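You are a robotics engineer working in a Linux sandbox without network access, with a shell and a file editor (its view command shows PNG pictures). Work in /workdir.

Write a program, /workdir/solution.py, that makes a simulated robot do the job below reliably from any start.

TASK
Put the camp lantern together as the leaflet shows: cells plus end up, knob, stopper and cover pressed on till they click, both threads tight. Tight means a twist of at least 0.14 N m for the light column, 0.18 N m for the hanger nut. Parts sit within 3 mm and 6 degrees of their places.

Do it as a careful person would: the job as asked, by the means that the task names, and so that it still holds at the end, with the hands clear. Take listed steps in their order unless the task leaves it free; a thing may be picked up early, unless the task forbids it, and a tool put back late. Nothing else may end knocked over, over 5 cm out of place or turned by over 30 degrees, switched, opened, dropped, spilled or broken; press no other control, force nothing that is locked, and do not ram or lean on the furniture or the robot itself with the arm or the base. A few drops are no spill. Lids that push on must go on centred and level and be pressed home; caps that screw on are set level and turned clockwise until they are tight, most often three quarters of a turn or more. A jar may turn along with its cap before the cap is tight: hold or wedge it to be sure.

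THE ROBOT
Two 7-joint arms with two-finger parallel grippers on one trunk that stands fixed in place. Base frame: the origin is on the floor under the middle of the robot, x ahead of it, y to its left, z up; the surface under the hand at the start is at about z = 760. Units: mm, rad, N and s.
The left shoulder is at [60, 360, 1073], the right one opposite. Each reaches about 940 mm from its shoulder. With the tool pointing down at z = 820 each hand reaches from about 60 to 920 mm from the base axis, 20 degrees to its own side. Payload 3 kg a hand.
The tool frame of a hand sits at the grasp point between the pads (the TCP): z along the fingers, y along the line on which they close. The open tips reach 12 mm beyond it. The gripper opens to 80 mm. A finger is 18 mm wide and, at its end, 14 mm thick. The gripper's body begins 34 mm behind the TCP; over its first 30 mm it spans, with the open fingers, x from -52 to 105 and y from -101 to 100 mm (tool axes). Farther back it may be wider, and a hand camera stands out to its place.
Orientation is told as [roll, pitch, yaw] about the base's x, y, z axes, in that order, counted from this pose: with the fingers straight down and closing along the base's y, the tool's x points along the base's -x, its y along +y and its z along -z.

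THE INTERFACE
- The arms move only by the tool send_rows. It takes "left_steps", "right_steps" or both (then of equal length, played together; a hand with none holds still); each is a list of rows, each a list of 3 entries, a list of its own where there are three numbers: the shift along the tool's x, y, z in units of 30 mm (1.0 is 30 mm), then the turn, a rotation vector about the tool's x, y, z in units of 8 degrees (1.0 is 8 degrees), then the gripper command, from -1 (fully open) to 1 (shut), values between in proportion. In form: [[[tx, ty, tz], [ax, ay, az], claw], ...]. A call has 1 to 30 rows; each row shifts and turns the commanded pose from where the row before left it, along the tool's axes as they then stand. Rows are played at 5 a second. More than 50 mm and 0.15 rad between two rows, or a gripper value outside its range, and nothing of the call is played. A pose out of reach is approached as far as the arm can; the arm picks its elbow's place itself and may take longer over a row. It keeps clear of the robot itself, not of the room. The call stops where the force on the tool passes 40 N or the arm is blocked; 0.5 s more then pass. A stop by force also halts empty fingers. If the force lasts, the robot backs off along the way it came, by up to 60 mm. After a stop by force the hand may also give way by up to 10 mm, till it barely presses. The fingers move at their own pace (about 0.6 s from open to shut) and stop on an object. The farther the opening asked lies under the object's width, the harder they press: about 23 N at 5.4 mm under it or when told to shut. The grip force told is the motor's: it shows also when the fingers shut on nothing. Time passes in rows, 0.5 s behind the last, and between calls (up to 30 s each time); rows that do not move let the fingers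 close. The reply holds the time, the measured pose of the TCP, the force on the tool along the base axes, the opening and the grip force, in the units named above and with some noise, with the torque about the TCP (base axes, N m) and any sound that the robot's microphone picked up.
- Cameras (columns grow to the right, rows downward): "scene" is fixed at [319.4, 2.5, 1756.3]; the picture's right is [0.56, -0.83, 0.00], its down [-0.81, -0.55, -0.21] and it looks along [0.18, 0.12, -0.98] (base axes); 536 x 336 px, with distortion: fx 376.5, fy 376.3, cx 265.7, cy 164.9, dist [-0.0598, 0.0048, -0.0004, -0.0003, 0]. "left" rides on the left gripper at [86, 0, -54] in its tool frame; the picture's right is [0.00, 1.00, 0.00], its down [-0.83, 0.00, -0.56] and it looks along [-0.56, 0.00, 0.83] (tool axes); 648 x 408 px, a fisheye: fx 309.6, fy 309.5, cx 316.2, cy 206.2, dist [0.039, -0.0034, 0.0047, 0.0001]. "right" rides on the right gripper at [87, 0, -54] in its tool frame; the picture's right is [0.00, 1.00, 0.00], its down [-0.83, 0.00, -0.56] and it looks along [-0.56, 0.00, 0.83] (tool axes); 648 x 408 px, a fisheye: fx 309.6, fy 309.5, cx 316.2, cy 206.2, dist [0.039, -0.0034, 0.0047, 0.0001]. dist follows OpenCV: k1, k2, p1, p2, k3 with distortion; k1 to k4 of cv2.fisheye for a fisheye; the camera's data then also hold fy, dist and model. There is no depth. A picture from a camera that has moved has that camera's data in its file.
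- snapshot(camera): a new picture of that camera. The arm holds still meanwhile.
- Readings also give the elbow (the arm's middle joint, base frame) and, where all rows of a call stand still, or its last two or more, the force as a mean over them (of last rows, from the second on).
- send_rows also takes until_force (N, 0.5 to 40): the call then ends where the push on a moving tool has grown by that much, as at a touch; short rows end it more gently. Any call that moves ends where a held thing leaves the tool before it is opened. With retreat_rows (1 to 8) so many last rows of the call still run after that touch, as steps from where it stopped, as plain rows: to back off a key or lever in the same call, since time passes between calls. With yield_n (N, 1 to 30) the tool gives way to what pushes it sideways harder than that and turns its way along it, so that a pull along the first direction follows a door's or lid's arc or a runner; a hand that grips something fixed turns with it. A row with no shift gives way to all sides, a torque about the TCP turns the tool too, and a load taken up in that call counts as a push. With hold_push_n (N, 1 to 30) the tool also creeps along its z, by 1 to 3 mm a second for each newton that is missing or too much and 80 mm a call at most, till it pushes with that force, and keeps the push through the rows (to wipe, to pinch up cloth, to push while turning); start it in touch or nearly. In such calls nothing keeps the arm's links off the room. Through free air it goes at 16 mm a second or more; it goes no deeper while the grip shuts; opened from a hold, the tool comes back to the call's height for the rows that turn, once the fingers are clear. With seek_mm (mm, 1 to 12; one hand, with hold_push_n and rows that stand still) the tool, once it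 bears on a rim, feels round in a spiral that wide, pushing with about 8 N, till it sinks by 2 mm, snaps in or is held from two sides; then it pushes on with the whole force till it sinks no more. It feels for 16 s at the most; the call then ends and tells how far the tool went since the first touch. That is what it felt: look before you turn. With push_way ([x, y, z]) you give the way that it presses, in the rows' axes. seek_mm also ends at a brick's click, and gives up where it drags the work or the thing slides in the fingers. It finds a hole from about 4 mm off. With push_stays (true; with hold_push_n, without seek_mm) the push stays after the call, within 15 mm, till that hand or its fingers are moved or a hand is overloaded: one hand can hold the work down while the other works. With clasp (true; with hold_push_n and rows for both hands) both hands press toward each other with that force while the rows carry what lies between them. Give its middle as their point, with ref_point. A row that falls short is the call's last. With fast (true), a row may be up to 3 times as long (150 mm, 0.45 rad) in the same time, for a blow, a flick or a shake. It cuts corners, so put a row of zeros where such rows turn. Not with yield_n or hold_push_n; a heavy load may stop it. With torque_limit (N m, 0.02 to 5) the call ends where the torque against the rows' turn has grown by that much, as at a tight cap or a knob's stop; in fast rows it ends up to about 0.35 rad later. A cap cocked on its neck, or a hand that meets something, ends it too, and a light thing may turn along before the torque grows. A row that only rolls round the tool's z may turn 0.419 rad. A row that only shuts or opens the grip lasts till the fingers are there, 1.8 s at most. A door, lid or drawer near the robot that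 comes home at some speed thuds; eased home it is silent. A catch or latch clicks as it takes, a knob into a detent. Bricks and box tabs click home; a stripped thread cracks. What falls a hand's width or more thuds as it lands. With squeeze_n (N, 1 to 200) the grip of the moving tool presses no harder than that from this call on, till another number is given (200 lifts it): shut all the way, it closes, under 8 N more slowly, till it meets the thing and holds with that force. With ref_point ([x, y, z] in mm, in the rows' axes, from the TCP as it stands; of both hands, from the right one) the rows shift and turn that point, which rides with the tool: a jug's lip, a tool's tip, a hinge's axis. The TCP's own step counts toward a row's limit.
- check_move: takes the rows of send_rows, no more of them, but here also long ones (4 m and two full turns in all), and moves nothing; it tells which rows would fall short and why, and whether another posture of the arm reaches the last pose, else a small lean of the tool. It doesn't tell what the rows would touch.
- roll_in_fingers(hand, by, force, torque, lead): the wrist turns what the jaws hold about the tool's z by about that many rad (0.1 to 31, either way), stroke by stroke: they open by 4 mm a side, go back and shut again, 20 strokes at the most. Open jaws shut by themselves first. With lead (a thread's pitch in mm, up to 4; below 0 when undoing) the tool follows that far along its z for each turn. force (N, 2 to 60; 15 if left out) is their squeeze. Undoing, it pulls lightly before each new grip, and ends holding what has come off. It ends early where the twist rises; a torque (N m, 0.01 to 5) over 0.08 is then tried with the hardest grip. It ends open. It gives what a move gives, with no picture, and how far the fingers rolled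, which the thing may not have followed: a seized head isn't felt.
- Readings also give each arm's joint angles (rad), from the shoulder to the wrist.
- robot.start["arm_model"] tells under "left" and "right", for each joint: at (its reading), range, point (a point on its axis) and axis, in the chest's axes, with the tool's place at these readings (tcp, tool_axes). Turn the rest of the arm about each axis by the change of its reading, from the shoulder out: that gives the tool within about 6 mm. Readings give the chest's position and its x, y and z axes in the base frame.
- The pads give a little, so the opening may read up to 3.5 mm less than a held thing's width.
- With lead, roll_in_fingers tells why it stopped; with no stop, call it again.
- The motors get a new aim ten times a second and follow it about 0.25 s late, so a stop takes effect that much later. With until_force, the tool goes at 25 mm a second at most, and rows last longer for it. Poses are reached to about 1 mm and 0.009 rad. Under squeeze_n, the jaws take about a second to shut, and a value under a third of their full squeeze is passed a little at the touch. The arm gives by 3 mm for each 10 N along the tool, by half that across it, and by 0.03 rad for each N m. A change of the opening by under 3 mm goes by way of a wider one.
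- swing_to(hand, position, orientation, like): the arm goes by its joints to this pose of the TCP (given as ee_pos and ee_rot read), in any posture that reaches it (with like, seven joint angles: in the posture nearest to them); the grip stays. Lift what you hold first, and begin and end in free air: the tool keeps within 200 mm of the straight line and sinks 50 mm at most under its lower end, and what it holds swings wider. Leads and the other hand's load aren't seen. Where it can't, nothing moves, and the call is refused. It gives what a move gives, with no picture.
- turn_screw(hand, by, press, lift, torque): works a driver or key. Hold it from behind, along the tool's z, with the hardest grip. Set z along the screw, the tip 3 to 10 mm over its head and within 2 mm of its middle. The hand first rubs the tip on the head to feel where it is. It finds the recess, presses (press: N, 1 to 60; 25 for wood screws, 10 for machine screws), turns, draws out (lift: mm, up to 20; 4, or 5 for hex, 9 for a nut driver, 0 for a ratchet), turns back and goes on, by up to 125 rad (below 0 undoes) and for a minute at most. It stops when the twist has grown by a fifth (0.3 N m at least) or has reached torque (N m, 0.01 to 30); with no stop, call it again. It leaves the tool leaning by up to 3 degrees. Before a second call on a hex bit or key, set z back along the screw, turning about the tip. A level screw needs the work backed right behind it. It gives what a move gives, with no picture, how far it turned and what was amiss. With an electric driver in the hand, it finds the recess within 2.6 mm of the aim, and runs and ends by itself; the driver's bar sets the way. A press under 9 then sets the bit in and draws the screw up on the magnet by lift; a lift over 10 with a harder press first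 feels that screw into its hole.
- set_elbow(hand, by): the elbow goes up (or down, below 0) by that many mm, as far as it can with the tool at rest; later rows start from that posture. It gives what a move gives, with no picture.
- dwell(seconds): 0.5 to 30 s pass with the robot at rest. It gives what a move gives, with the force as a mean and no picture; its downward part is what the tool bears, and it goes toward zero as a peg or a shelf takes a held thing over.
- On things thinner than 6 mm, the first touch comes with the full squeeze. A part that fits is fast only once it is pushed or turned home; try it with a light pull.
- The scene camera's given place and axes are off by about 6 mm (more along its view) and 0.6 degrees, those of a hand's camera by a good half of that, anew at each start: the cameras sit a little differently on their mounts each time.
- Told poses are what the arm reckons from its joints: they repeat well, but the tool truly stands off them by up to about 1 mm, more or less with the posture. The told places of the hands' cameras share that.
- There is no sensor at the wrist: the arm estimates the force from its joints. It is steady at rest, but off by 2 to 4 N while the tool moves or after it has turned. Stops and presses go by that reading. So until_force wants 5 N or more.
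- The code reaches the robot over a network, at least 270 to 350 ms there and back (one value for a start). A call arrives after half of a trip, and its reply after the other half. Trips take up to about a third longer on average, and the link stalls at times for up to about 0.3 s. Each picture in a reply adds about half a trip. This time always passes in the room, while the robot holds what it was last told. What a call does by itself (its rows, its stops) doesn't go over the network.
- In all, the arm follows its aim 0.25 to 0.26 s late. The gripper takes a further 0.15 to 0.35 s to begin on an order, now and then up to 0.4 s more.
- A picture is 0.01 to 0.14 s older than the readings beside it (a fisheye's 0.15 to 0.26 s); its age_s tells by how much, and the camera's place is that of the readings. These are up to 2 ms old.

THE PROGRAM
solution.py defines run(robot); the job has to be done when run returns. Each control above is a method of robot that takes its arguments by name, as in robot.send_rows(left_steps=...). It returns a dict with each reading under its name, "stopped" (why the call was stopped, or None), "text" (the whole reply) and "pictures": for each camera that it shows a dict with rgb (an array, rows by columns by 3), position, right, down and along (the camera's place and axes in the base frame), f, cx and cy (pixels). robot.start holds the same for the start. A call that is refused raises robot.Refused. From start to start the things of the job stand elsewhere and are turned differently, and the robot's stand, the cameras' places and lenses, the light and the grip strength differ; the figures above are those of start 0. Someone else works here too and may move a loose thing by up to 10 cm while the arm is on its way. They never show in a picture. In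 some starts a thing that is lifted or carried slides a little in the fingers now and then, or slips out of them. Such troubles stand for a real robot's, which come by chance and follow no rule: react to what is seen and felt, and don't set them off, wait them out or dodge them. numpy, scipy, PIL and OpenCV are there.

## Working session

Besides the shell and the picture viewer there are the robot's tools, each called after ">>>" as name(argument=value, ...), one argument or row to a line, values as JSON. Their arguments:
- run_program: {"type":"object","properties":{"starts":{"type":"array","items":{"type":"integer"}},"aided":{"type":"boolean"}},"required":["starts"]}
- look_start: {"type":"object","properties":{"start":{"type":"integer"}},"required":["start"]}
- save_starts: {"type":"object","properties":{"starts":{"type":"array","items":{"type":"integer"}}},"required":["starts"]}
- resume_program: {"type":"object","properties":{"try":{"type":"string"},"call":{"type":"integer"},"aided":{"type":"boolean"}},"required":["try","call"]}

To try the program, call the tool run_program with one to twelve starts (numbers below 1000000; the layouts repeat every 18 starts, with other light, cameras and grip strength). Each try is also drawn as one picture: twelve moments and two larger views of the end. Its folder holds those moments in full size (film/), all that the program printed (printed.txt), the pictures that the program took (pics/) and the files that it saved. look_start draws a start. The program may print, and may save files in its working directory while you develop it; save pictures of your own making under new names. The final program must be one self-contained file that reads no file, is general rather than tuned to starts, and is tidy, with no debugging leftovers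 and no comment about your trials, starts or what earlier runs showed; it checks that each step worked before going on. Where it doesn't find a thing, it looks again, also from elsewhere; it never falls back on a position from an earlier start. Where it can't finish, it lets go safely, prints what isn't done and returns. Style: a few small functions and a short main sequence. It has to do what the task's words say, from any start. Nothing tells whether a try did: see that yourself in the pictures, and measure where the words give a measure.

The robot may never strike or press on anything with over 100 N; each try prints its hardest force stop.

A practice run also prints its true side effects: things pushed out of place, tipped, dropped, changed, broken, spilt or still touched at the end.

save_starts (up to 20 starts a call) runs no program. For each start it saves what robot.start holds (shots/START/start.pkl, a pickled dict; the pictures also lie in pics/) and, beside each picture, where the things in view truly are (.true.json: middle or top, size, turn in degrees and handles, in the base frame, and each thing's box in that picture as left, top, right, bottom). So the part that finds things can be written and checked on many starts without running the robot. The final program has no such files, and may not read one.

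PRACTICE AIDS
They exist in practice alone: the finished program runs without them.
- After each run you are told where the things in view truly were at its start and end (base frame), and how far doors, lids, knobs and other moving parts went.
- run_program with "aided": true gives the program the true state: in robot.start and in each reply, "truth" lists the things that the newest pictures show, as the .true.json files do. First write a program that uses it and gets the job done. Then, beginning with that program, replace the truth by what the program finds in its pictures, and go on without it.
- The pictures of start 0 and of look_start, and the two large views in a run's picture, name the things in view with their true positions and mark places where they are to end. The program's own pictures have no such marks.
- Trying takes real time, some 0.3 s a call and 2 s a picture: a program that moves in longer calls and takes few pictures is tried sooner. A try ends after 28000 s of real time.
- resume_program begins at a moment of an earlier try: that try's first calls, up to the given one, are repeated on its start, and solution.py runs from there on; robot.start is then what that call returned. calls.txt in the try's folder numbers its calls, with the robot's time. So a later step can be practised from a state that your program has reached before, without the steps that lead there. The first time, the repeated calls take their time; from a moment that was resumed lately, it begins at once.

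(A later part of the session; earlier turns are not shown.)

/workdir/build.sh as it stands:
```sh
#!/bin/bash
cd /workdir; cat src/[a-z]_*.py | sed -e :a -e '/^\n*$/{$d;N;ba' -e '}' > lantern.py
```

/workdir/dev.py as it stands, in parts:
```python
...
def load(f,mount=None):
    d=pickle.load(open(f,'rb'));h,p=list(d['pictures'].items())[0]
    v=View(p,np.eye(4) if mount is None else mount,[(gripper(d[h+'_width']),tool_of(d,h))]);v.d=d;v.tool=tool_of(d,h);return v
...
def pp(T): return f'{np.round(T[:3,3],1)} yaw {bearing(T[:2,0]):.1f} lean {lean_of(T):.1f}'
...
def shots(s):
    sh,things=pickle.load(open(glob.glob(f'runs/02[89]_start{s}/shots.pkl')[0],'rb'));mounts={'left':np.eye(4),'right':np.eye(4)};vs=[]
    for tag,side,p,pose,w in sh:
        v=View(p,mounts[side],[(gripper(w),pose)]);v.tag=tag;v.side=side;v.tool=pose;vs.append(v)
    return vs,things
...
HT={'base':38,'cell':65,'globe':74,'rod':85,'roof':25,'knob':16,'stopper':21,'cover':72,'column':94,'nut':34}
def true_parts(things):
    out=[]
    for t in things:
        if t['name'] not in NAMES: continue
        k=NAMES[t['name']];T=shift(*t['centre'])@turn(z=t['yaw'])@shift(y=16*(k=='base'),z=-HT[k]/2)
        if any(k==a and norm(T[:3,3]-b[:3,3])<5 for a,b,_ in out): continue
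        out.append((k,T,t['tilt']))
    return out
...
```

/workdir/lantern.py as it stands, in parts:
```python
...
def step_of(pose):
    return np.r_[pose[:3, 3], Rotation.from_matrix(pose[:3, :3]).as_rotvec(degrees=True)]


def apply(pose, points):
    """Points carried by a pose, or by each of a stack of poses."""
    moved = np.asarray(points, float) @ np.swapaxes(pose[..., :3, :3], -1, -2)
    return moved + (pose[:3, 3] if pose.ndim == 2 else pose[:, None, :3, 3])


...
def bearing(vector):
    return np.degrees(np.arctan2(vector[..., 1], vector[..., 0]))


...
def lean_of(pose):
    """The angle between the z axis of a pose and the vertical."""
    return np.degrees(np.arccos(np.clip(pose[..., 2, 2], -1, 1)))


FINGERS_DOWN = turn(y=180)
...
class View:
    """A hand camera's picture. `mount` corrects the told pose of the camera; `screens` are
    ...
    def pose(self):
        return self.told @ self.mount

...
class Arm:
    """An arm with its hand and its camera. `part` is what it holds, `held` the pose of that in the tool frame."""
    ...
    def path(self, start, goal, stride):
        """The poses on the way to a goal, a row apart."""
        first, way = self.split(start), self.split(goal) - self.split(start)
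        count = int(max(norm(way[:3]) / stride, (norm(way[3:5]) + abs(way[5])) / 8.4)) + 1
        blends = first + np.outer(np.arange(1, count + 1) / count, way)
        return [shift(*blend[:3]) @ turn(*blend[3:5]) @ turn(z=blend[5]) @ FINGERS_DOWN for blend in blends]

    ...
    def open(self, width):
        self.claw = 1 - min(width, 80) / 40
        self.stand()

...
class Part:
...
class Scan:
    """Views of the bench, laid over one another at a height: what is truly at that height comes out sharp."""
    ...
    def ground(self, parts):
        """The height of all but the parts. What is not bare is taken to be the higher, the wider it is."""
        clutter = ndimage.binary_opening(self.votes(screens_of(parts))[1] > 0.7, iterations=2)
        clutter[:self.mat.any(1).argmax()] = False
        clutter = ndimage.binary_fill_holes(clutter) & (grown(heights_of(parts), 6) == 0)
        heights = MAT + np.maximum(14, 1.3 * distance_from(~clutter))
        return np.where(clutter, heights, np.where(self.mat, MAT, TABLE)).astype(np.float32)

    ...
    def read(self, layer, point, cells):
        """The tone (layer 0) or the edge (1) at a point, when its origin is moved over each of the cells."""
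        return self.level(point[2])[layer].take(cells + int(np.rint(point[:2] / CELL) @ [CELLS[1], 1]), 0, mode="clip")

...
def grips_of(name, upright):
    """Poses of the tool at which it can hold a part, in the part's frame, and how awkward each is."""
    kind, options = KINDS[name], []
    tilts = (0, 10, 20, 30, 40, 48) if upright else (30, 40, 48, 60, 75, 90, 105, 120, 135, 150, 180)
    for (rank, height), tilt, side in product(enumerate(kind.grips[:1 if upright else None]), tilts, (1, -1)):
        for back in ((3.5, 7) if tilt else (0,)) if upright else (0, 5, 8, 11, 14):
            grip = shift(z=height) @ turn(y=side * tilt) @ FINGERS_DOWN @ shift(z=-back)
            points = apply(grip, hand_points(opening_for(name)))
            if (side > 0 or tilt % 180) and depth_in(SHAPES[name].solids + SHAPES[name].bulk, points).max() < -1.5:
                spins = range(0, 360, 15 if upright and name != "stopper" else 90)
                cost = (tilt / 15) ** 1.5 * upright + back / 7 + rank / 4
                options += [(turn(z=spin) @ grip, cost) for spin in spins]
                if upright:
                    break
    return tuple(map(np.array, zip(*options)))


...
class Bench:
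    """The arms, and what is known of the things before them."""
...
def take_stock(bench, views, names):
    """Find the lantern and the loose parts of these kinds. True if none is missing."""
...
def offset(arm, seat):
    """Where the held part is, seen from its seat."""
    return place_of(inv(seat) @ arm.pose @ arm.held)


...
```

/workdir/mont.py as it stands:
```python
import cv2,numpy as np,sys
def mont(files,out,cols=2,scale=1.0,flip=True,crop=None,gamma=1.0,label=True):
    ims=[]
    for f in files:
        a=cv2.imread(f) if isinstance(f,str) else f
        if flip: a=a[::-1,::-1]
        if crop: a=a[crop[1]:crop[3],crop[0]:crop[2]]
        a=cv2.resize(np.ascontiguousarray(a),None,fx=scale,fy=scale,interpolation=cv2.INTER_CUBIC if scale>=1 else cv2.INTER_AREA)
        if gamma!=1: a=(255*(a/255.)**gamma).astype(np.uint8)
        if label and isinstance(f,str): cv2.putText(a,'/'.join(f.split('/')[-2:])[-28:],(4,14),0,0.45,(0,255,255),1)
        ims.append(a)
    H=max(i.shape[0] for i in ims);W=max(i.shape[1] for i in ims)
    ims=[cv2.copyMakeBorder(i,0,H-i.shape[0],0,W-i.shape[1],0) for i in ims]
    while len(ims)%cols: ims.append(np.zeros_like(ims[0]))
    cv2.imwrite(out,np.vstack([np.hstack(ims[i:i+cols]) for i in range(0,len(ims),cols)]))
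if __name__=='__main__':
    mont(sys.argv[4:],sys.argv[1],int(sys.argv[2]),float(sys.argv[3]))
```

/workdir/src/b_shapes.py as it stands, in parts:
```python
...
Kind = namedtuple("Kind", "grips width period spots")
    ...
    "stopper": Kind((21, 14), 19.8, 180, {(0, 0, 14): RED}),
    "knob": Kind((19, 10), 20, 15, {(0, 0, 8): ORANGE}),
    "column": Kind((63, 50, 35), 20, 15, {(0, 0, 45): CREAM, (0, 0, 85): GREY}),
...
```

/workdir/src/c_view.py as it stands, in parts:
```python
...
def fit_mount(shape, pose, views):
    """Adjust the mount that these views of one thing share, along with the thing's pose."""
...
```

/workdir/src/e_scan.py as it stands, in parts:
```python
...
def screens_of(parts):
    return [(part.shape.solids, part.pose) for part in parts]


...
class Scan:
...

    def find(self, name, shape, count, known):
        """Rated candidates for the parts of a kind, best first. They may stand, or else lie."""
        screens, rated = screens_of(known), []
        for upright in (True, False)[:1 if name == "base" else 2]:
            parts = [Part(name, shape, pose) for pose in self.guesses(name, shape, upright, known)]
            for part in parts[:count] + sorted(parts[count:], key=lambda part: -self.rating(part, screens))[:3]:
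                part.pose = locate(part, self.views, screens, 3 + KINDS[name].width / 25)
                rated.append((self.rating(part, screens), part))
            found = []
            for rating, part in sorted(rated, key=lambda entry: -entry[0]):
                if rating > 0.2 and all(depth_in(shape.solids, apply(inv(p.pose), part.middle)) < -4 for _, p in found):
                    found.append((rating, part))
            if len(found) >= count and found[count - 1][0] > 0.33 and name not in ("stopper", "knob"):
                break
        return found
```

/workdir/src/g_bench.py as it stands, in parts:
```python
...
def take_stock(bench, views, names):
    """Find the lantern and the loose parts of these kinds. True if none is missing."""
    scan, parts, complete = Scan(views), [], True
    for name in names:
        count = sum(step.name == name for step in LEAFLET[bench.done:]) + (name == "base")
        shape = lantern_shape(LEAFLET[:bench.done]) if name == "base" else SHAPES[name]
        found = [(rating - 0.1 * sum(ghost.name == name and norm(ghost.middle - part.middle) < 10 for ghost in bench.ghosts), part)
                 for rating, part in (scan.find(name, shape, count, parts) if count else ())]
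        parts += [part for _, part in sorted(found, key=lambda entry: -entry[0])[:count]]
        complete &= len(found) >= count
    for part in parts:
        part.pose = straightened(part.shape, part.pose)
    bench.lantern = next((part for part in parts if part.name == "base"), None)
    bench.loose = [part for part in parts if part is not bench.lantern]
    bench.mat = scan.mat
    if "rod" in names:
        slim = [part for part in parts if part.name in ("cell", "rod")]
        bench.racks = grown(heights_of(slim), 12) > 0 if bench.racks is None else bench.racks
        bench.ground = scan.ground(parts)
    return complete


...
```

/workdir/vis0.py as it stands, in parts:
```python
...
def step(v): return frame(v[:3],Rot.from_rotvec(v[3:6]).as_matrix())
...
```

```bash
cd /workdir && df -h . | tail -1; du -sh runs; ls runs/028_start18/pics | head -8; ls runs/028_start18/pics | wc -l; head -5 runs/028_start18/calls.txt | cut -c1-200; grep -A16 -e "--- 7" survey.txt | grep stopper;  grep -A16 -e "--- 3" survey.txt | grep cell; python - <<'E'
from dev import *
vs,th=shots(25)
print([t for t in th if 'stopper' in t['name']][0])
parts,g,m=pickle.load(open('found/25.pkl','rb'))
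print([pp(p.pose) for p in parts if p.name=='stopper'])
E
```

```text
/dev/vda        252G  2.4G   79G   3% /
937M	runs
000_left.json
000_left.png
000_right.json
000_right.png
000_scene.json
000_scene.png
003_left.json
003_left.png
38
1 2.9 s send_rows
2 4.8 s send_rows
3 5.2 s snapshot
4 7.5 s send_rows
5 7.8 s snapshot
   port stopper   [347.0, 184.0, 770.0] [20.0, 14.0, 21.0] 160.0 90 [760.0, 780.0] 
   purple cell    [642.0, 309.0, 799.0] [18.0, 18.0, 66.0] -90.0 0 [766.0, 831.0] 
   purple cell    [642.0, 347.0, 799.0] [18.0, 18.0, 66.0] -90.0 0 [766.0, 831.0] 
   purple cell    [686.0, 234.0, 799.0] [18.0, 18.0, 66.0] 135.0 0 [766.0, 831.0] 
{'name': 'port stopper', 'centre': [347.0, 183.0, 770.0], 'size': [20.0, 14.0, 21.0], 'yaw': 160.0, 'tilt': 90, 'foot_top_z': [760.0, 780.0]}
['[346.  184.8 758.1] yaw 165.1 lean 1.1']
```

```bash
cd /workdir && python - <<'E'
import re
def sub(f,a,b):
    s=open(f).read();assert s.count(a)==1,(f,a,s.count(a));open(f,'w').write(s.replace(a,b))
sub('src/f_plan.py','(tilt / 15) ** 1.5 * upright','tilt / 8 * upright')
sub('src/b_shapes.py','Kind((19, 10), 20','Kind((20, 10), 20')
E
./build.sh
cat > wrap.py <<'E'
"""dev wrapper: logs what lantern.py does"""
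import sys,time,pickle,os,functools,copy; sys.path.insert(0,'/workdir')
import numpy as np
import lantern as L
from lantern import *
np.set_printoptions(suppress=True,precision=1,linewidth=200)
NAMES={'lantern base':'base','purple cell':'cell','frosted globe':'globe','guard rod':'rod','lantern roof':'roof','dimmer knob':'knob','port stopper':'stopper','battery cover':'cover','light column':'column','hanger nut':'nut'}
S=dict(t=0,n=0,truth=[],dump=0,text='')
def pp(T): return f'{np.round(T[:3,3],1)} y{bearing(T[:2,0]):.1f} l{lean_of(T):.1f}'
def log(*a): print(f'[{S["n"]} {S["t"]:.0f}s]',*a,flush=True)
class Spy:
    def __init__(s,r): s.r=r;s.start=r.start;s.Refused=r.Refused
    def __getattr__(s,k):
        def call(**kw):
            x=getattr(s.r,k)(**kw);S['n']+=1;S['t']=x.get('time',S['t'])
            if k=='snapshot': S['truth']=x.get('truth',[])
            else: S['text']=x['text'];S['last']=x
            if x.get('heard'): log('   HEARD',x['heard'])
            if x.get('stopped') and 'until_force' not in kw: log('   STOPPED',x['stopped'])
            if 'out of reach' in x['text']: log('   OUT OF REACH')
            return x
        return call
def true_of(part):
    c=[t for t in S['truth'] if NAMES.get(t['name'])==part.name]
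    if not c: return ''
    m=apply(part.pose,[0,-16,19]) if part.name=='base' else apply(part.pose,[0,0,17]) if part.name=='nut' else part.middle
    t=min(c,key=lambda t:norm(t['centre']-m));return f'| err {m-t["centre"]} yaw {t["yaw"]} tilt {t["tilt"]}'
def dump(tag,*things):
    S['dump']+=1;pickle.dump(things,open(f'd{S["n"]:04d}_{tag}.pkl','wb'))
def _get(v): d=dict(v.__dict__);d['rgb']=v.rgb.astype(np.uint8);return d
def _set(v,d): v.__dict__.update(d);v.rgb=v.rgb.astype(np.float32)
View.__getstate__=_get;View.__setstate__=_set
def _aget(a): d=dict(a.__dict__);d['robot']=None;return d
Arm.__getstate__=_aget
def _bget(b):
    d=dict(b.__dict__);d['ground']=(d['ground']-700).clip(0,255).astype(np.uint8);return d
def _bset(b,d): b.__dict__.update(d);b.ground=b.ground.astype(np.float32)+700
Bench.__getstate__=_bget;Bench.__setstate__=_bset
def hook(name,before=None,after=None):
    f=getattr(L,name)
    @functools.wraps(f)
    def g(*a,**k):
        t0=time.process_time();x=before(*a,**k) if before else None
        r=f(*a,**k)
        if after: after(r,x,time.process_time()-t0,*a,**k)
        return r
    setattr(L,name,g)
last={}
hook('evidence',after=lambda r,x,t,*a,**k:last.update(ev=r))
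hook('refit',after=lambda r,x,t,*a,**k:last.update(fit=r))
hook('fit_mount',after=lambda r,x,t,sh,p,vs:log('mount',step_of(vs[0].mount).round(2).tolist(),'support %.2f'%r.support,len(vs)))
def stock(r,x,t,b,vs,names):
    log('stock',r,'%.0fs cpu'%t)
    if 'rod' in names:
        dump('stock',b,vs)
        for p in b.parts(): print('      ',p.name,pp(p.pose),'%.2f'%getattr(p,'rated',0))
hook('take_stock',after=stock)
_find=Scan.find
def find(s,*a):
    r=_find(s,*a)
    for q,p in r: p.rated=q
    return r
Scan.find=find
hook('plan_drawing',after=lambda r,x,t,b:log('drawing',r.arm and (r.arm.side,pp(r.goal)),'%.1f'%r.cost))
def nm(r,x,t,b,step):
    log(f'=== step {b.done} {step.name}: {r.part.name} {pp(r.part.pose)} {r.arm.side} tilt {lean_of(r.grip@FINGERS_DOWN):.0f} -> {pp(r.goal)} cost {r.cost:.1f} ({t:.0f}s)');dump('plan',b)
hook('next_move',after=nm)
def mb(b,p,vs): dump('measure_'+p.name,b,p,vs);return p.pose.copy()
hook('measure',mb,lambda r,x,t,b,p,vs:log('  measure',p.name,pp(p.pose),'moved',step_of(inv(x)@p.pose),'ev %.2f'%last['ev'],true_of(p)))
def tb(b,vs,sc=()): dump('track',b,vs,sc);return b.lantern.pose.copy()
hook('track',tb,lambda r,x,t,b,vs,sc=():log('  track',pp(b.lantern.pose),'moved',step_of(inv(x)@b.lantern.pose),'sup %.2f'%last['fit'].support,last['fit'].count,true_of(b.lantern)))
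def hb(b,a,v): dump('hold_'+a.part.name,b,a,v);return a.held.copy()
def ha(r,x,t,b,a,v):
    q=Part(a.part.name,a.part.shape,a.pose@a.held)
    log('  hold',a.part.name,'tip moved',(a.held-x)[:3,3],'turn',step_of(a.held@inv(x))[3:],'sup %.2f'%last['fit'].support,last['fit'].count,'w',a.width,true_of(q))
hook('check_hold',hb,ha)
hook('line_up',after=lambda r,x,t,a,seat,h:log('  lined',offset(a,seat)))
_feel=Arm.feel
def feel(a,goal,force,stride=5.0):
    r=_feel(a,goal,force,stride);log('  feel',force,'free' if r else 'TOUCH','short',(a.pose-goal)[:3,3],'F',np.array(S['last'][a.side+'_ft_force']));return r
Arm.feel=feel
hook('click',after=lambda r,x,t,b,a,*k:log('  click',r,'push',a.push))
def tw(r,x,t,a,name): log('  twist %.3f'%r)
hook('stored_twist',after=tw)
def lg(r,x,t,b,a,p): dump('letgo_'+p.name,b,p,r)
hook('let_go',after=lg)
def fa(r,x,t,b,a,step,goal):
    log('  fitted',step.name,'rel',step_of(inv(b.lantern.pose@step.seat)@x.pose)[:3],'ev %.2f'%last['ev'],'sup %.2f'%last['fit'].support,true_of(x))
hook('fit',lambda b,a,*k:a.part,fa)
def run(robot): L.run(Spy(robot));log('end')
E
cat > solution.py <<'E'
import sys; sys.path.insert(0,'/workdir')
from wrap import run
E
cat > t5.py <<'E'
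from dev import *
import time
for s in map(int,sys.argv[1:]):
    vs,th=shots(s);vs=[v for v in vs if v.tag=='survey'];tp=true_parts(th);b=Bench(FakeRobot);t0=time.time()
    ok=take_stock(b,vs,('cover','base','roof'))
    print(s,ok,[(p.name,round(min(norm(p.middle-apply(T,[0,0,HT[k]/2])) for k,T,t in tp if k==p.name)),round(lean_of(p.pose))) for p in b.parts()],'%.0fs'%(time.time()-t0),flush=True)
E
export OMP_NUM_THREADS=1; (timeout 550 python t5.py $(seq 18 26) > o1.txt 2>&1 & timeout 550 python t5.py $(seq 27 35) > o2.txt 2>&1; wait); cat o1.txt o2.txt
```

```text
18 True [('base', 10, 0), ('cover', 8, 0), ('roof', 10, 0)] 25s
19 True [('base', 5, 0), ('cover', 2, 0), ('roof', 4, 0)] 17s
20 True [('base', 4, 0), ('cover', 4, 0), ('roof', 14, 175)] 22s
21 True [('base', 2, 0), ('cover', 2, 0), ('roof', 8, 0)] 16s
22 True [('base', 5, 0), ('cover', 8, 0), ('roof', 4, 0)] 15s
23 True [('base', 3, 0), ('cover', 5, 0), ('roof', 10, 179)] 24s
24 True [('base', 8, 0), ('cover', 8, 0), ('roof', 6, 0)] 23s
25 True [('base', 5, 0), ('cover', 6, 0), ('roof', 5, 0)] 22s
26 True [('base', 8, 0), ('cover', 8, 0), ('roof', 8, 0)] 15s
27 True [('base', 1, 0), ('cover', 2, 0), ('roof', 12, 0)] 16s
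28 True [('base', 4, 0), ('cover', 4, 0), ('roof', 5, 0)] 19s
29 True [('base', 4, 0), ('cover', 4, 0), ('roof', 3, 0)] 16s
30 True [('base', 5, 0), ('cover', 5, 0), ('roof', 5, 0)] 15s
31 True [('base', 5, 0), ('cover', 4, 0), ('roof', 6, 0)] 23s
32 True [('base', 7, 0), ('cover', 8, 0), ('roof', 3, 0)] 24s
33 True [('base', 4, 0), ('cover', 4, 0), ('roof', 11, 5)] 16s
34 True [('base', 5, 0), ('cover', 5, 5), ('roof', 5, 0)] 16s
35 True [('base', 5, 0), ('cover', 2, 0), ('roof', 6, 0)] 15s
```

```bash
cd /workdir && python - <<'E'
def sub(f,a,b):
    s=open(f).read();assert s.count(a)==1,(f,a,s.count(a));open(f,'w').write(s.replace(a,b))
sub('src/e_scan.py','''    def find(self, name, shape, count, known):
        """Rated candidates for the parts of a kind, best first. They may stand, or else lie."""
        screens, rated = screens_of(known), []
        for upright in (True, False)[:1 if name == "base" else 2]:''','''    def find(self, name, shape, count, known, may_lie):
        """Rated candidates for the parts of a kind, best first."""
        screens, rated = screens_of(known), []
        for upright in (True, False)[:1 + may_lie]:''')
sub('src/g_bench.py','''scan.find(name, shape, count, parts) if count''','''scan.find(name, shape, count, parts, "rod" in names and name != "base") if count''')
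E
./build.sh
cat > t5.py <<'E'
from dev import *
import time
M=pickle.load(open('mounts.pkl','rb'))
for s in map(int,sys.argv[1:]):
    al,th=shots(s);vs=[v for v in al if v.tag=='survey'];tp=true_parts(th);b=Bench(FakeRobot);t0=time.time()
    ok=take_stock(b,vs,('cover','base','roof'));o=[]
    for side,name in(('left','cover'),('right','roof')):
        p=[p for p in b.parts() if p.name==name][0];e=[p.middle-apply(T,[0,0,HT[k]/2]) for k,T,t in tp if k==name][0]
        mine=[v for v in al if v.side==side and v.tag=='cal']+[v for v in vs if v.side==side]
        f=fit_mount(p.shape,p.pose,mine);o.append(f'{name} e{e.round()} sup {f.support:.2f} d {abs(step_of(inv(M[s,side])@mine[0].mount)).max():.2f}')
    print(s,ok,o,'%.0fs'%(time.time()-t0),flush=True)
E
export OMP_NUM_THREADS=1; (timeout 550 python t5.py $(seq 18 26) > o1.txt 2>&1 & timeout 550 python t5.py $(seq 27 35) > o2.txt 2>&1; wait); cat o1.txt o2.txt
```

```text
18 True ['cover e[-6. -2. -4.] sup 0.91 d 0.00', 'roof e[-10.  -0.   3.] sup 0.85 d 0.00'] 16s
19 True ['cover e[-1.  2. -0.] sup 0.93 d 0.00', 'roof e[ 0. -0. -4.] sup 0.90 d 0.01'] 17s
20 True ['cover e[ 2. -1. -3.] sup 0.91 d 0.00', 'roof e[ 4. -2. -1.] sup 0.88 d 0.01'] 16s
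21 True ['cover e[-1.  1. -1.] sup 0.91 d 0.00', 'roof e[-7. -4.  2.] sup 0.89 d 0.00'] 16s
22 True ['cover e[-7.  5. -0.] sup 0.90 d 0.00', 'roof e[-2.  3. -3.] sup 0.86 d 0.00'] 16s
23 True ['cover e[-5. -1. -1.] sup 0.90 d 0.00', 'roof e[ 0. -2.  3.] sup 0.80 d 0.01'] 17s
24 True ['cover e[8. 2. 1.] sup 0.89 d 0.00', 'roof e[-0. -1. -6.] sup 0.83 d 0.00'] 16s
25 True ['cover e[ 5. -2.  0.] sup 0.90 d 0.00', 'roof e[ 2. -3.  4.] sup 0.84 d 0.00'] 16s
26 True ['cover e[ 3.  0. -7.] sup 0.90 d 0.00', 'roof e[ 5.  2. -6.] sup 0.89 d 0.00'] 16s
27 True ['cover e[-1. -1. -1.] sup 0.91 d 0.00', 'roof e[  1.  -1. -12.] sup 0.88 d 0.01'] 17s
28 True ['cover e[-3.  2.  2.] sup 0.90 d 0.01', 'roof e[-5.  1.  3.] sup 0.90 d 0.02'] 17s
29 True ['cover e[-1. -4.  1.] sup 0.92 d 0.00', 'roof e[-0. -2.  2.] sup 0.89 d 0.01'] 16s
30 True ['cover e[ 2. -5.  1.] sup 0.85 d 0.00', 'roof e[ 2. -4.  3.] sup 0.87 d 0.01'] 15s
31 True ['cover e[-2. -3.  2.] sup 0.90 d 0.00', 'roof e[ 5.  1. -3.] sup 0.87 d 0.00'] 16s
32 True ['cover e[-1. -1.  8.] sup 0.90 d 0.00', 'roof e[-2.  1. -1.] sup 0.85 d 0.00'] 17s
33 True ['cover e[ 2.  3. -3.] sup 0.90 d 0.00', 'roof e[-0.  7. -8.] sup 0.87 d 0.00'] 15s
34 True ['cover e[-4.  2.  2.] sup 0.92 d 0.00', 'roof e[-2.  4.  1.] sup 0.85 d 0.00'] 17s
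35 True ['cover e[ 0. -1. -1.] sup 0.89 d 0.00', 'roof e[-5.  1.  4.] sup 0.87 d 0.03'] 17s
```

>>> run_program(
  starts=[1,12,13,17],
  aided=true,
)

```text
start 1: the program ran to its end; ended at 1371 s after 669 calls; force stops 0; side effects: none; picture: runs/030_start1/film.png
truly, at the start (base frame, mm): lantern base middle [691.0, 59.0, 785.0], turned 117.0 degrees; purple cell middle [692.0, 347.0, 799.0], turned -90.0 degrees; purple cell middle [692.0, 309.0, 799.0], turned -90.0 degrees; purple cell middle [692.0, 271.0, 799.0], turned -90.0 degrees; purple cell middle [760.0, 161.0, 793.0], turned -78.0 degrees; frosted globe middle [603.0, 209.0, 803.0], turned -120.0 degrees; guard rod middle [692.0, -33.0, 808.0], turned -90.0 degrees; guard rod middle [692.0, -71.0, 808.0], turned -90.0 degrees; guard rod middle [692.0, -109.0, 808.0], turned -90.0 degrees; guard rod middle [692.0, -147.0, 808.0], turned -90.0 degrees; lantern roof middle [543.0, 89.0, 778.0], turned -69.0 degrees; dimmer knob middle [538.0, -201.0, 774.0], turned -105.0 degrees; port stopper middle [458.0, -37.0, 776.0], turned 62.0 degrees; battery cover middle [578.0, 377.0, 802.0], turned 42.0 degrees; light column middle [405.0, 119.0, 807.0], turned 42.0 degrees; hanger nut middle [452.0, 65.0, 783.0], turned 12.0 degrees
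truly, at the end (base frame, mm): lantern base middle [681.0, 50.0, 785.0], turned 63.0 degrees; frosted globe middle [680.0, 51.0, 894.0], turned 153.0 degrees; guard rod middle [666.0, 96.0, 891.0], turned -27.0 degrees; guard rod middle [699.0, -107.0, 787.0], turned 13.0 degrees; guard rod middle [636.0, 37.0, 891.0], turned -176.0 degrees; guard rod middle [694.0, 7.0, 885.0], turned -105.0 degrees; lantern roof middle [543.0, 89.0, 778.0], turned -69.0 degrees; dimmer knob middle [713.0, 9.0, 796.0], turned 18.0 degrees; battery cover middle [674.0, 54.0, 836.0], turned 153.0 degrees; light column middle [681.0, 51.0, 911.0], turned -49.0 degrees; hanger nut middle [452.0, 65.0, 783.0], turned 12.0 degrees
 short [ 1.1 -0.7 17.1] F [-0.7 -0.7  0.7]
[493 846s]   lined [-0.   0.2 16. ]
[494 847s]   feel 5 TOUCH short [ 0.9 -0.6 17.3] F [-0.8 -0.1  0.6]
[499 852s]   lined [-0.5  0.  15.7]
[500 853s]   feel 5 TOUCH short [ 1.1 -0.2 16.9] F [-0.5  0.5  0.7]
Trouble: the rod does not go in.
[505 862s]   hold rod tip moved [-11.1   0.8  10.3] turn [-0.3 -8.4  0.1] sup 0.84 80 w 9.1 | err [-0.5 -2.9 -1. ] yaw -88.0 tilt 10
[507 866s]   feel 5 TOUCH short [ 0.5 -0.7 20.1] F [ 0.3 -0.1  1.5]
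[531 912s] stock True 37s cpu
       base [465.3  71.8 765.7] y90.5 l0.0 0.26
       roof [548.9  72.5 768.1] y21.0 l0.0 0.25
       nut [406.4  18.  780.6] y-84.7 l88.6 0.31
       rod [427.5 415.4 765.4] y-90.1 l89.8 0.31
Trouble: there is no way to fit the rod.
[552 981s] stock True 26s cpu
       base [663.7  29.2 759.4] y143.4 l0.0 0.22
       roof [543.   88.3 766.3] y21.3 l0.0 0.44
       nut [452.1  64.6 766.7] y0.0 l0.0 0.48
       rod [427.    9.2 766.4] y-90.7 l90.3 0.28
Trouble: there is no way to fit the rod.
[573 1049s] stock True 27s cpu
       base [677.   52.1 771.4] y152.3 l0.0 0.29
       roof [542.9  88.7 766.1] y21.3 l0.0 0.43
       nut [452.2  64.6 766.7] y-0.0 l0.0 0.44
       rod [421.1 316.6 759.4] y-4.4 l0.0 0.31
[573 1049s] === step 12 rod: rod [421.1 316.6 759.4] y-4.4 l0.0 left tilt 0 -> [663.1  96.7 847.4] y-72.7 l0.0 cost 0.6 (0s)
Trouble: the rod is not where it was seen.
[598 1124s] stock True 26s cpu
       base [671.4  55.  770.4] y62.3 l4.0 0.34
       roof [543.   88.7 766. ] y21.4 l0.0 0.42
       nut [452.2  64.5 766.5] y-3.0 l0.0 0.48
       rod [417.9 -93.9 761.7] y89.5 l88.2 0.28
Trouble: there is no way to fit the rod.
[619 1192s] stock True 38s cpu
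       base [465.2  71.9 765.2] y90.4 l0.0 0.24
       roof [561.6  96.2 766.3] y22.5 l0.0 0.24
       nut [405.6  14.8 780.3] y-88.2 l89.4 0.30
       rod [824.3 309.8 765.5] y90.1 l91.3 0.27
Trouble: there is no way to fit the rod.
[640 1261s] stock True 26s cpu
       base [751.3 118.5 770.4] y-31.6 l0.0 0.21
       roof [543.2  88.2 766.4] y21.3 l0.0 0.42
       nut [452.2  64.4 766.6] y0.0 l0.0 0.48
       rod [427.1  13.1 766.3] y-90.7 l90.3 0.28
Trouble: there is no way to fit the rod.
[661 1332s] stock True 26s cpu
       base [676.9  52.1 771.4] y152.4 l0.0 0.29
       roof [542.9  88.5 766.1] y21.4 l0.0 0.45
       nut [451.9  64.4 766.8] y4.0 l0.0 0.45
       rod [824.2 309.6 766.5] y-93.2 l88.1 0.31
Trouble: there is no way to fit the rod.
Not done: rod, roof, nut
[669 1371s] end

start 12: the program ran to its end; ended at 2147 s after 1019 calls; force stops 0; side effects: none; picture: runs/030_start12/film.png
truly, at the start (base frame, mm): lantern base middle [824.0, -59.0, 785.0], turned -5.0 degrees; purple cell middle [759.0, 223.0, 799.0], turned -30.0 degrees; purple cell middle [792.0, 159.0, 799.0], turned -90.0 degrees; purple cell middle [792.0, 121.0, 799.0], turned -90.0 degrees; purple cell middle [792.0, 83.0, 799.0], turned -90.0 degrees; frosted globe middle [538.0, -95.0, 803.0], turned -71.0 degrees; guard rod middle [792.0, -183.0, 808.0], turned -90.0 degrees; guard rod middle [792.0, -221.0, 808.0], turned -90.0 degrees; guard rod middle [792.0, -259.0, 808.0], turned -90.0 degrees; guard rod middle [792.0, -297.0, 808.0], turned -90.0 degrees; lantern roof middle [684.0, -218.0, 778.0], turned -143.0 degrees; dimmer knob middle [546.0, -218.0, 774.0], turned 162.0 degrees; port stopper middle [505.0, -34.0, 770.0], turned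 -147.0 degrees; battery cover middle [560.0, 211.0, 802.0], turned 163.0 degrees; light column middle [506.0, 36.0, 807.0], turned -38.0 degrees; hanger nut middle [698.0, -362.0, 783.0], turned -21.0 degrees
truly, at the end (base frame, mm): lantern base middle [685.0, -56.0, 785.0], turned -55.0 degrees; frosted globe middle [706.0, -40.0, 895.0], turned 160.0 degrees; guard rod middle [699.0, -86.0, 891.0], turned -22.0 degrees; guard rod middle [662.0, -32.0, 891.0], turned -179.0 degrees; guard rod middle [715.0, 6.0, 885.0], turned -89.0 degrees; guard rod middle [752.0, -49.0, 885.0], turned -180.0 degrees; lantern roof middle [709.0, -38.0, 936.0], turned -146.0 degrees; dimmer knob middle [634.0, -65.0, 796.0], turned 153.0 degrees; port stopper middle [659.0, -101.0, 792.0], turned 126.0 degrees; battery cover middle [702.0, -44.0, 836.0], turned 125.0 degrees; hanger nut middle [711.0, -37.0, 965.0], turned 174.0 degrees
8s]    HEARD snap
[710 1260s]    HEARD pop
[711 1261s]    HEARD snap
[712 1263s]    HEARD pop
[721 1277s]    HEARD snap
[726 1282s]   twist -0.153
[730 1289s]    HEARD pop
[735 1301s]    HEARD snap
[736 1305s]    HEARD pop
[737 1307s]    HEARD snap
[740 1312s]    HEARD pop
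[741 1317s]    STOPPED stopped in row 18 (right hand): the held thing left the tool; the commanded pose is now the measured one
[754 1331s]   twist 0.088
The nut did not feel tight.
[767 1346s]   click False push 3.5
Trouble: the lantern is not where it was seen.
[793 1397s] stock True 19s cpu
       base [698.  -46.3 766.2] y-53.9 l0.0 0.26
       nut [844.6 -76.2 791. ] y10.4 l169.5 0.27
Trouble: there is no way to fit the nut.
[814 1458s] stock False 21s cpu
       nut [ 504.7 -235.1  766.6] y7.1 l24.0 0.26
[831 1512s] stock False 31s cpu
       nut [938.2  96.6 763.6] y-3.6 l10.5 0.26
[848 1575s] stock False 44s cpu
       nut [505.8  28.7 756.7] y6.7 l15.2 0.27
Trouble: the lantern's base is not in sight.
[869 1645s] stock True 20s cpu
       base [698.3 -46.4 765.9] y-53.9 l0.0 0.27
       nut [787.7  82.7 765.6] y3.7 l9.9 0.27
[869 1645s] === step 14 nut: nut [787.7  82.7 765.6] y3.7 l9.9 left tilt 10 -> [552.8 159.8 766. ] y45.0 l0.0 cost 9.0 (0s)
[873 1675s]   measure nut [788.   90.  771.4] y4.2 l18.3 moved [1.  8.2 4.4 8.6 2.2 0. ] ev 0.13 | err [  70.5  115.7 -177.5] yaw 175.0 tilt 6
[876 1681s]   feel 9 TOUCH short [ 3.9 -2.9 32.2] F [ 1.9 -0.7  0.7]
Trouble: the hand met something on its way to the nut.
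[897 1726s] stock False 21s cpu
       nut [ 935.1 -170.1  780.5] y6.1 l175.6 0.28
[914 1779s] stock False 32s cpu
       nut [935.8  95.9 765.8] y-4.4 l10.4 0.26
[931 1842s] stock True 46s cpu
       base [699.6 -46.3 765.5] y-54.7 l0.0 0.22
       nut [ 783.7 -175.   767.5] y-3.5 l0.0 0.31
[931 1842s] === step 14 nut: nut [ 783.7 -175.   767.5] y-3.5 l0.0 right tilt 0 -> [699.6 -46.3 944.5] y-129.7 l0.0 cost 2.1 (0s)
Trouble: the nut is not where it was seen.
[956 1924s] stock True 19s cpu
       base [698.4 -46.  765.9] y-54.4 l0.0 0.27
       nut [790.4 121.4 764.5] y3.6 l14.9 0.25
Trouble: there is no way to fit the nut.
[977 1985s] stock False 21s cpu
       nut [935.8  94.3 764.1] y1.7 l0.0 0.26
[994 2039s] stock False 34s cpu
       nut [935.9  94.3 763.9] y4.0 l0.0 0.27
[1011 2102s] stock True 42s cpu
       base [698.8 -46.3 766. ] y-54.5 l0.0 0.23
       nut [935.3  93.8 765. ] y6.0 l0.0 0.27
Trouble: there is no way to fit the nut.
Not done: nut
[1019 2146s] end

start 13: the program ran to its end; ended at 1425 s after 716 calls; force stops 0; side effects: none; picture: runs/030_start13/film.png
truly, at the start (base frame, mm): lantern base middle [641.0, 32.0, 785.0], turned -99.0 degrees; purple cell middle [625.0, 337.0, 799.0], turned -137.0 degrees; purple cell middle [642.0, 259.0, 799.0], turned -90.0 degrees; purple cell middle [642.0, 221.0, 799.0], turned -90.0 degrees; purple cell middle [641.0, 130.0, 799.0], turned -123.0 degrees; frosted globe middle [463.0, -24.0, 803.0], turned -135.0 degrees; guard rod middle [642.0, -83.0, 808.0], turned -90.0 degrees; guard rod middle [642.0, -121.0, 808.0], turned -90.0 degrees; guard rod middle [642.0, -159.0, 808.0], turned -90.0 degrees; guard rod middle [642.0, -197.0, 808.0], turned -90.0 degrees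; lantern roof middle [502.0, -163.0, 778.0], turned 100.0 degrees; dimmer knob middle [400.0, 104.0, 774.0], turned 2.0 degrees; port stopper middle [392.0, 51.0, 776.0], turned 180.0 degrees; battery cover middle [419.0, 306.0, 802.0], turned 37.0 degrees; light column middle [487.0, 208.0, 813.0], turned 18.0 degrees; hanger nut middle [391.0, -216.0, 783.0], turned -137.0 degrees
truly, at the end (base frame, mm): lantern base middle [640.0, 33.0, 785.0], turned -100.0 degrees; frosted globe middle [656.0, 30.0, 891.0], turned -28.0 degrees; guard rod middle [683.0, -8.0, 885.0], turned -41.0 degrees; guard rod middle [695.0, 56.0, 885.0], turned 20.0 degrees; guard rod middle [630.0, 69.0, 885.0], turned -100.0 degrees; guard rod middle [630.0, -157.0, 787.0], turned -163.0 degrees; lantern roof middle [502.0, -163.0, 778.0], turned 100.0 degrees; dimmer knob middle [598.0, 63.0, 796.0], turned -9.0 degrees; port stopper middle [590.0, 19.0, 792.0], turned -100.0 degrees; battery cover middle [656.0, 30.0, 832.0], turned -11.0 degrees; light column middle [656.0, 30.0, 907.0], turned -86.0 degrees; hanger nut middle [391.0, -216.0, 783.0], turned -137.0 degrees
truly, parts that move: calliper slide slides from 0 (shut) to 100 (open) mm: -0 at the start, -0 to -0 on the way, -0 at the end
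sup 0.74 2021 | err [-0.3 -0.4  0.5] yaw -100.0 tilt 0
[563 980s]   lined [ 0.4 -0.5 14. ]
[564 982s]   feel 5 TOUCH short [0.4 0.9 1. ] F [ 0.3  0.3 -0.5]
[569 988s]   track [655.3  29.9 766.3] y-100.2 l0.2 moved [-0.1 -0.2 -0.2 -0.1  0.1 -0. ] sup 0.77 1215 | err [-0.4 -0.3  0.3] yaw -100.0 tilt 0
[569 988s]   fitted rod rel [-0.4  0.3 -0.7] ev 0.31 sup 0.89 | err [-0.9 -0.6 -0.8] yaw -100.0 tilt 0
Trouble: there is no way to fit the rod.
[590 1030s] stock True 26s cpu
       base [655.6  30.1 767.1] y-100.2 l0.0 0.42
       roof [ 501.8 -162.3  766.7] y10.4 l0.0 0.43
       nut [ 390.7 -215.5  766.9] y3.0 l0.0 0.49
       rod [775.2 249.9 767.7] y89.8 l91.0 0.31
Trouble: there is no way to fit the rod.
[611 1097s] stock True 20s cpu
       base [655.5  30.1 767.2] y-100.3 l0.0 0.41
       roof [ 501.6 -162.7  766.6] y10.6 l0.0 0.46
       nut [ 390.7 -216.1  766.7] y-0.0 l0.0 0.48
       rod [ 331.  -311.9  758.7] y-1.2 l0.0 0.38
[611 1097s] === step 12 rod: rod [ 331.  -311.9  758.7] y-1.2 l0.0 right tilt 0 -> [617.1   3.5 843.2] y19.7 l0.0 cost 1.2 (0s)
Trouble: the rod is not where it was seen.
[637 1168s] stock True 27s cpu
       base [655.7  30.  767.1] y-100.3 l0.0 0.43
       roof [ 501.6 -162.7  766.6] y10.4 l0.0 0.47
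       nut [ 390.4 -215.3  767.5] y-0.0 l0.0 0.48
       rod [ 325.3 -182.8  762.7] y0.0 l0.0 0.33
[637 1168s] === step 12 rod: rod [ 325.3 -182.8  762.7] y0.0 l0.0 left tilt 0 -> [617.3   3.5 843.1] y-145.3 l0.0 cost 1.0 (0s)
Trouble: the rod is not where it was seen.
[662 1248s] stock True 24s cpu
       base [655.9  30.2 766.9] y-100.3 l0.0 0.44
       roof [ 502.  -162.8  766.2] y10.3 l0.0 0.43
       nut [ 391.  -215.7  766.8] y0.0 l0.0 0.43
       rod [776.  141.1 767.2] y-90.8 l91.0 0.28
Trouble: there is no way to fit the rod.
[683 1312s] stock True 29s cpu
       base [655.7  30.2 767.1] y-100.2 l0.0 0.41
       roof [ 501.7 -162.3  766.8] y10.5 l0.0 0.43
       nut [ 390.5 -215.5  767. ] y-0.0 l0.0 0.49
       rod [479.5 114.4 763.2] y90.4 l89.8 0.28
Trouble: there is no way to fit the rod.
[704 1381s] stock True 20s cpu
       base [655.9  30.2 766.8] y-100.4 l0.0 0.38
       roof [ 501.7 -162.8  766.1] y10.3 l0.0 0.45
       nut [ 390.7 -215.9  766.4] y-0.0 l0.0 0.47
       rod [330.5 153.9 758.9] y-3.1 l0.0 0.36
[704 1381s] === step 12 rod: rod [330.5 153.9 758.9] y-3.1 l0.0 right tilt 0 -> [617.5   3.7 842.8] y34.6 l0.0 cost 0.9 (0s)
Trouble: the rod is not where it was seen.
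Not done: rod, roof, nut
[716 1425s] end

start 17: the program ran to its end; ended at 1661 s after 849 calls; force stops 0; side effects: none; picture: runs/030_start17/film.png
truly, at the start (base frame, mm): lantern base middle [664.0, 61.0, 785.0], turned -67.0 degrees; purple cell middle [667.0, 330.0, 799.0], turned 90.0 degrees; purple cell middle [692.0, 259.0, 799.0], turned -90.0 degrees; purple cell middle [692.0, 221.0, 799.0], turned -90.0 degrees; purple cell middle [692.0, 183.0, 799.0], turned -90.0 degrees; frosted globe middle [451.0, -29.0, 803.0], turned 115.0 degrees; guard rod middle [692.0, -83.0, 808.0], turned -90.0 degrees; guard rod middle [692.0, -121.0, 808.0], turned -90.0 degrees; guard rod middle [692.0, -159.0, 808.0], turned -90.0 degrees; guard rod middle [692.0, -197.0, 808.0], turned -90.0 degrees; lantern roof middle [587.0, -175.0, 778.0], turned -90.0 degrees; dimmer knob middle [445.0, -138.0, 774.0], turned -170.0 degrees; port stopper middle [441.0, 44.0, 776.0], turned 132.0 degrees; battery cover middle [494.0, 352.0, 802.0], turned 142.0 degrees; light column middle [514.0, 43.0, 813.0], turned -33.0 degrees; hanger nut middle [512.0, -257.0, 783.0], turned -40.0 degrees
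truly, at the end (base frame, mm): lantern base middle [665.0, 61.0, 785.0], turned -71.0 degrees; frosted globe middle [680.0, 67.0, 891.0], turned 106.0 degrees; guard rod middle [722.0, 46.0, 885.0], turned -84.0 degrees; guard rod middle [701.0, 108.0, 885.0], turned -130.0 degrees; guard rod middle [685.0, -123.0, 787.0], turned -172.0 degrees; guard rod middle [638.0, 87.0, 885.0], turned 123.0 degrees; lantern roof middle [587.0, -175.0, 778.0], turned -90.0 degrees; dimmer knob middle [613.0, 67.0, 796.0], turned 164.0 degrees; port stopper middle [628.0, 25.0, 792.0], turned 110.0 degrees; battery cover middle [680.0, 66.0, 832.0], turned 109.0 degrees; light column middle [680.0, 66.0, 907.0], turned 178.0 degrees; hanger nut middle [512.0, -257.0, 783.0], turned -40.0 degrees
 0.42
       nut [ 512.8 -256.8  767.9] y3.0 l0.0 0.40
       rod [421.7 280.6 758.1] y-4.8 l0.0 0.33
[729 1284s] === step 12 rod: rod [421.7 280.6 758.1] y-4.8 l0.0 left tilt 0 -> [660.2  24.8 843.6] y-116.0 l0.0 cost 0.7 (0s)
Trouble: the rod is not where it was seen.
[754 1356s] stock True 27s cpu
       base [680.6  66.9 767.1] y-71.0 l0.0 0.40
       roof [ 587.7 -175.   765.5] y-0.1 l0.0 0.45
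       nut [ 512.9 -257.1  767.2] y3.0 l0.0 0.42
       rod [370.2 346.6 763.9] y90.1 l84.1 0.30
[754 1356s] === step 12 rod: rod [370.2 346.6 763.9] y90.1 l84.1 left tilt 48 -> [660.1  25.  843.1] y49.0 l0.0 cost 4.3 (0s)
[759 1396s]   measure rod [376.7 347.2 773.8] y89.4 l86.1 moved [-9.7 -6.4  1.6 -2.1  2.1  0. ] ev 0.19 | err [-263.2  302.6 -108.4] yaw 123.0 tilt 0
[762 1402s]   feel 9 free short [ 0.6 -0.3 -0. ] F [-0.5  0.5 -0.7]
Trouble: the rod is not in the fingers.
[784 1449s] stock True 25s cpu
       base [680.6  66.9 767.2] y-71.0 l0.0 0.42
       roof [ 587.9 -175.   767.2] y0.0 l0.0 0.43
       nut [ 513.2 -257.1  767.7] y-1.5 l0.0 0.39
       rod [ 379.3 -114.3  766.3] y1.0 l0.0 0.28
[784 1449s] === step 12 rod: rod [ 379.3 -114.3  766.3] y1.0 l0.0 right tilt 0 -> [660.1  24.9 843.2] y49.0 l0.0 cost 1.0 (0s)
Trouble: the rod is not where it was seen.
[809 1525s] stock True 26s cpu
       base [680.3  67.1 767.2] y-71.0 l0.0 0.37
       roof [ 587.9 -174.3  766.4] y0.1 l0.0 0.44
       nut [ 512.8 -256.8  767.5] y-1.0 l0.0 0.43
       rod [482.  182.9 776.2] y-90.5 l89.3 0.24
[809 1525s] === step 12 rod: rod [482.  182.9 776.2] y-90.5 l89.3 left tilt 40 -> [659.8  25.1 843.2] y49.0 l0.0 cost 4.5 (0s)
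[813 1560s]   measure rod [482.4 188.9 776.6] y-95.3 l89.9 moved [-0.4  0.4 -6.   0.2  0.6  0. ] ev 0.23 | err [-155.6   59.4 -108.3] yaw 123.0 tilt 0
[813 1560s] === step 12 rod: rod [482.4 188.9 776.6] y-95.3 l89.9 left tilt 48 -> [659.8  25.1 843.2] y49.0 l0.0 cost 5.9 (0s)
[817 1570s]   measure rod [482.2 194.  776.9] y-95.0 l89.9 moved [-0.3 -0.1 -5.1 -0.  -0.  -0. ] ev 0.24 | err [-155.7   64.5 -108. ] yaw 123.0 tilt 0
[820 1575s]   feel 9 TOUCH short [-0.1 -0.5  5.8] F [-1.7 -1.3  0. ]
Trouble: the hand met something on its way to the rod.
[841 1620s] stock True 26s cpu
       base [680.5  67.  767.5] y-70.9 l0.0 0.41
       roof [ 587.7 -174.6  766.1] y0.3 l0.0 0.43
       nut [ 513.  -256.8  767.2] y0.1 l0.0 0.40
       rod [487.3 185.9 765.9] y90.3 l91.2 0.29
Trouble: there is no way to fit the rod.
Not done: rod, roof, nut
[849 1661s] end
```

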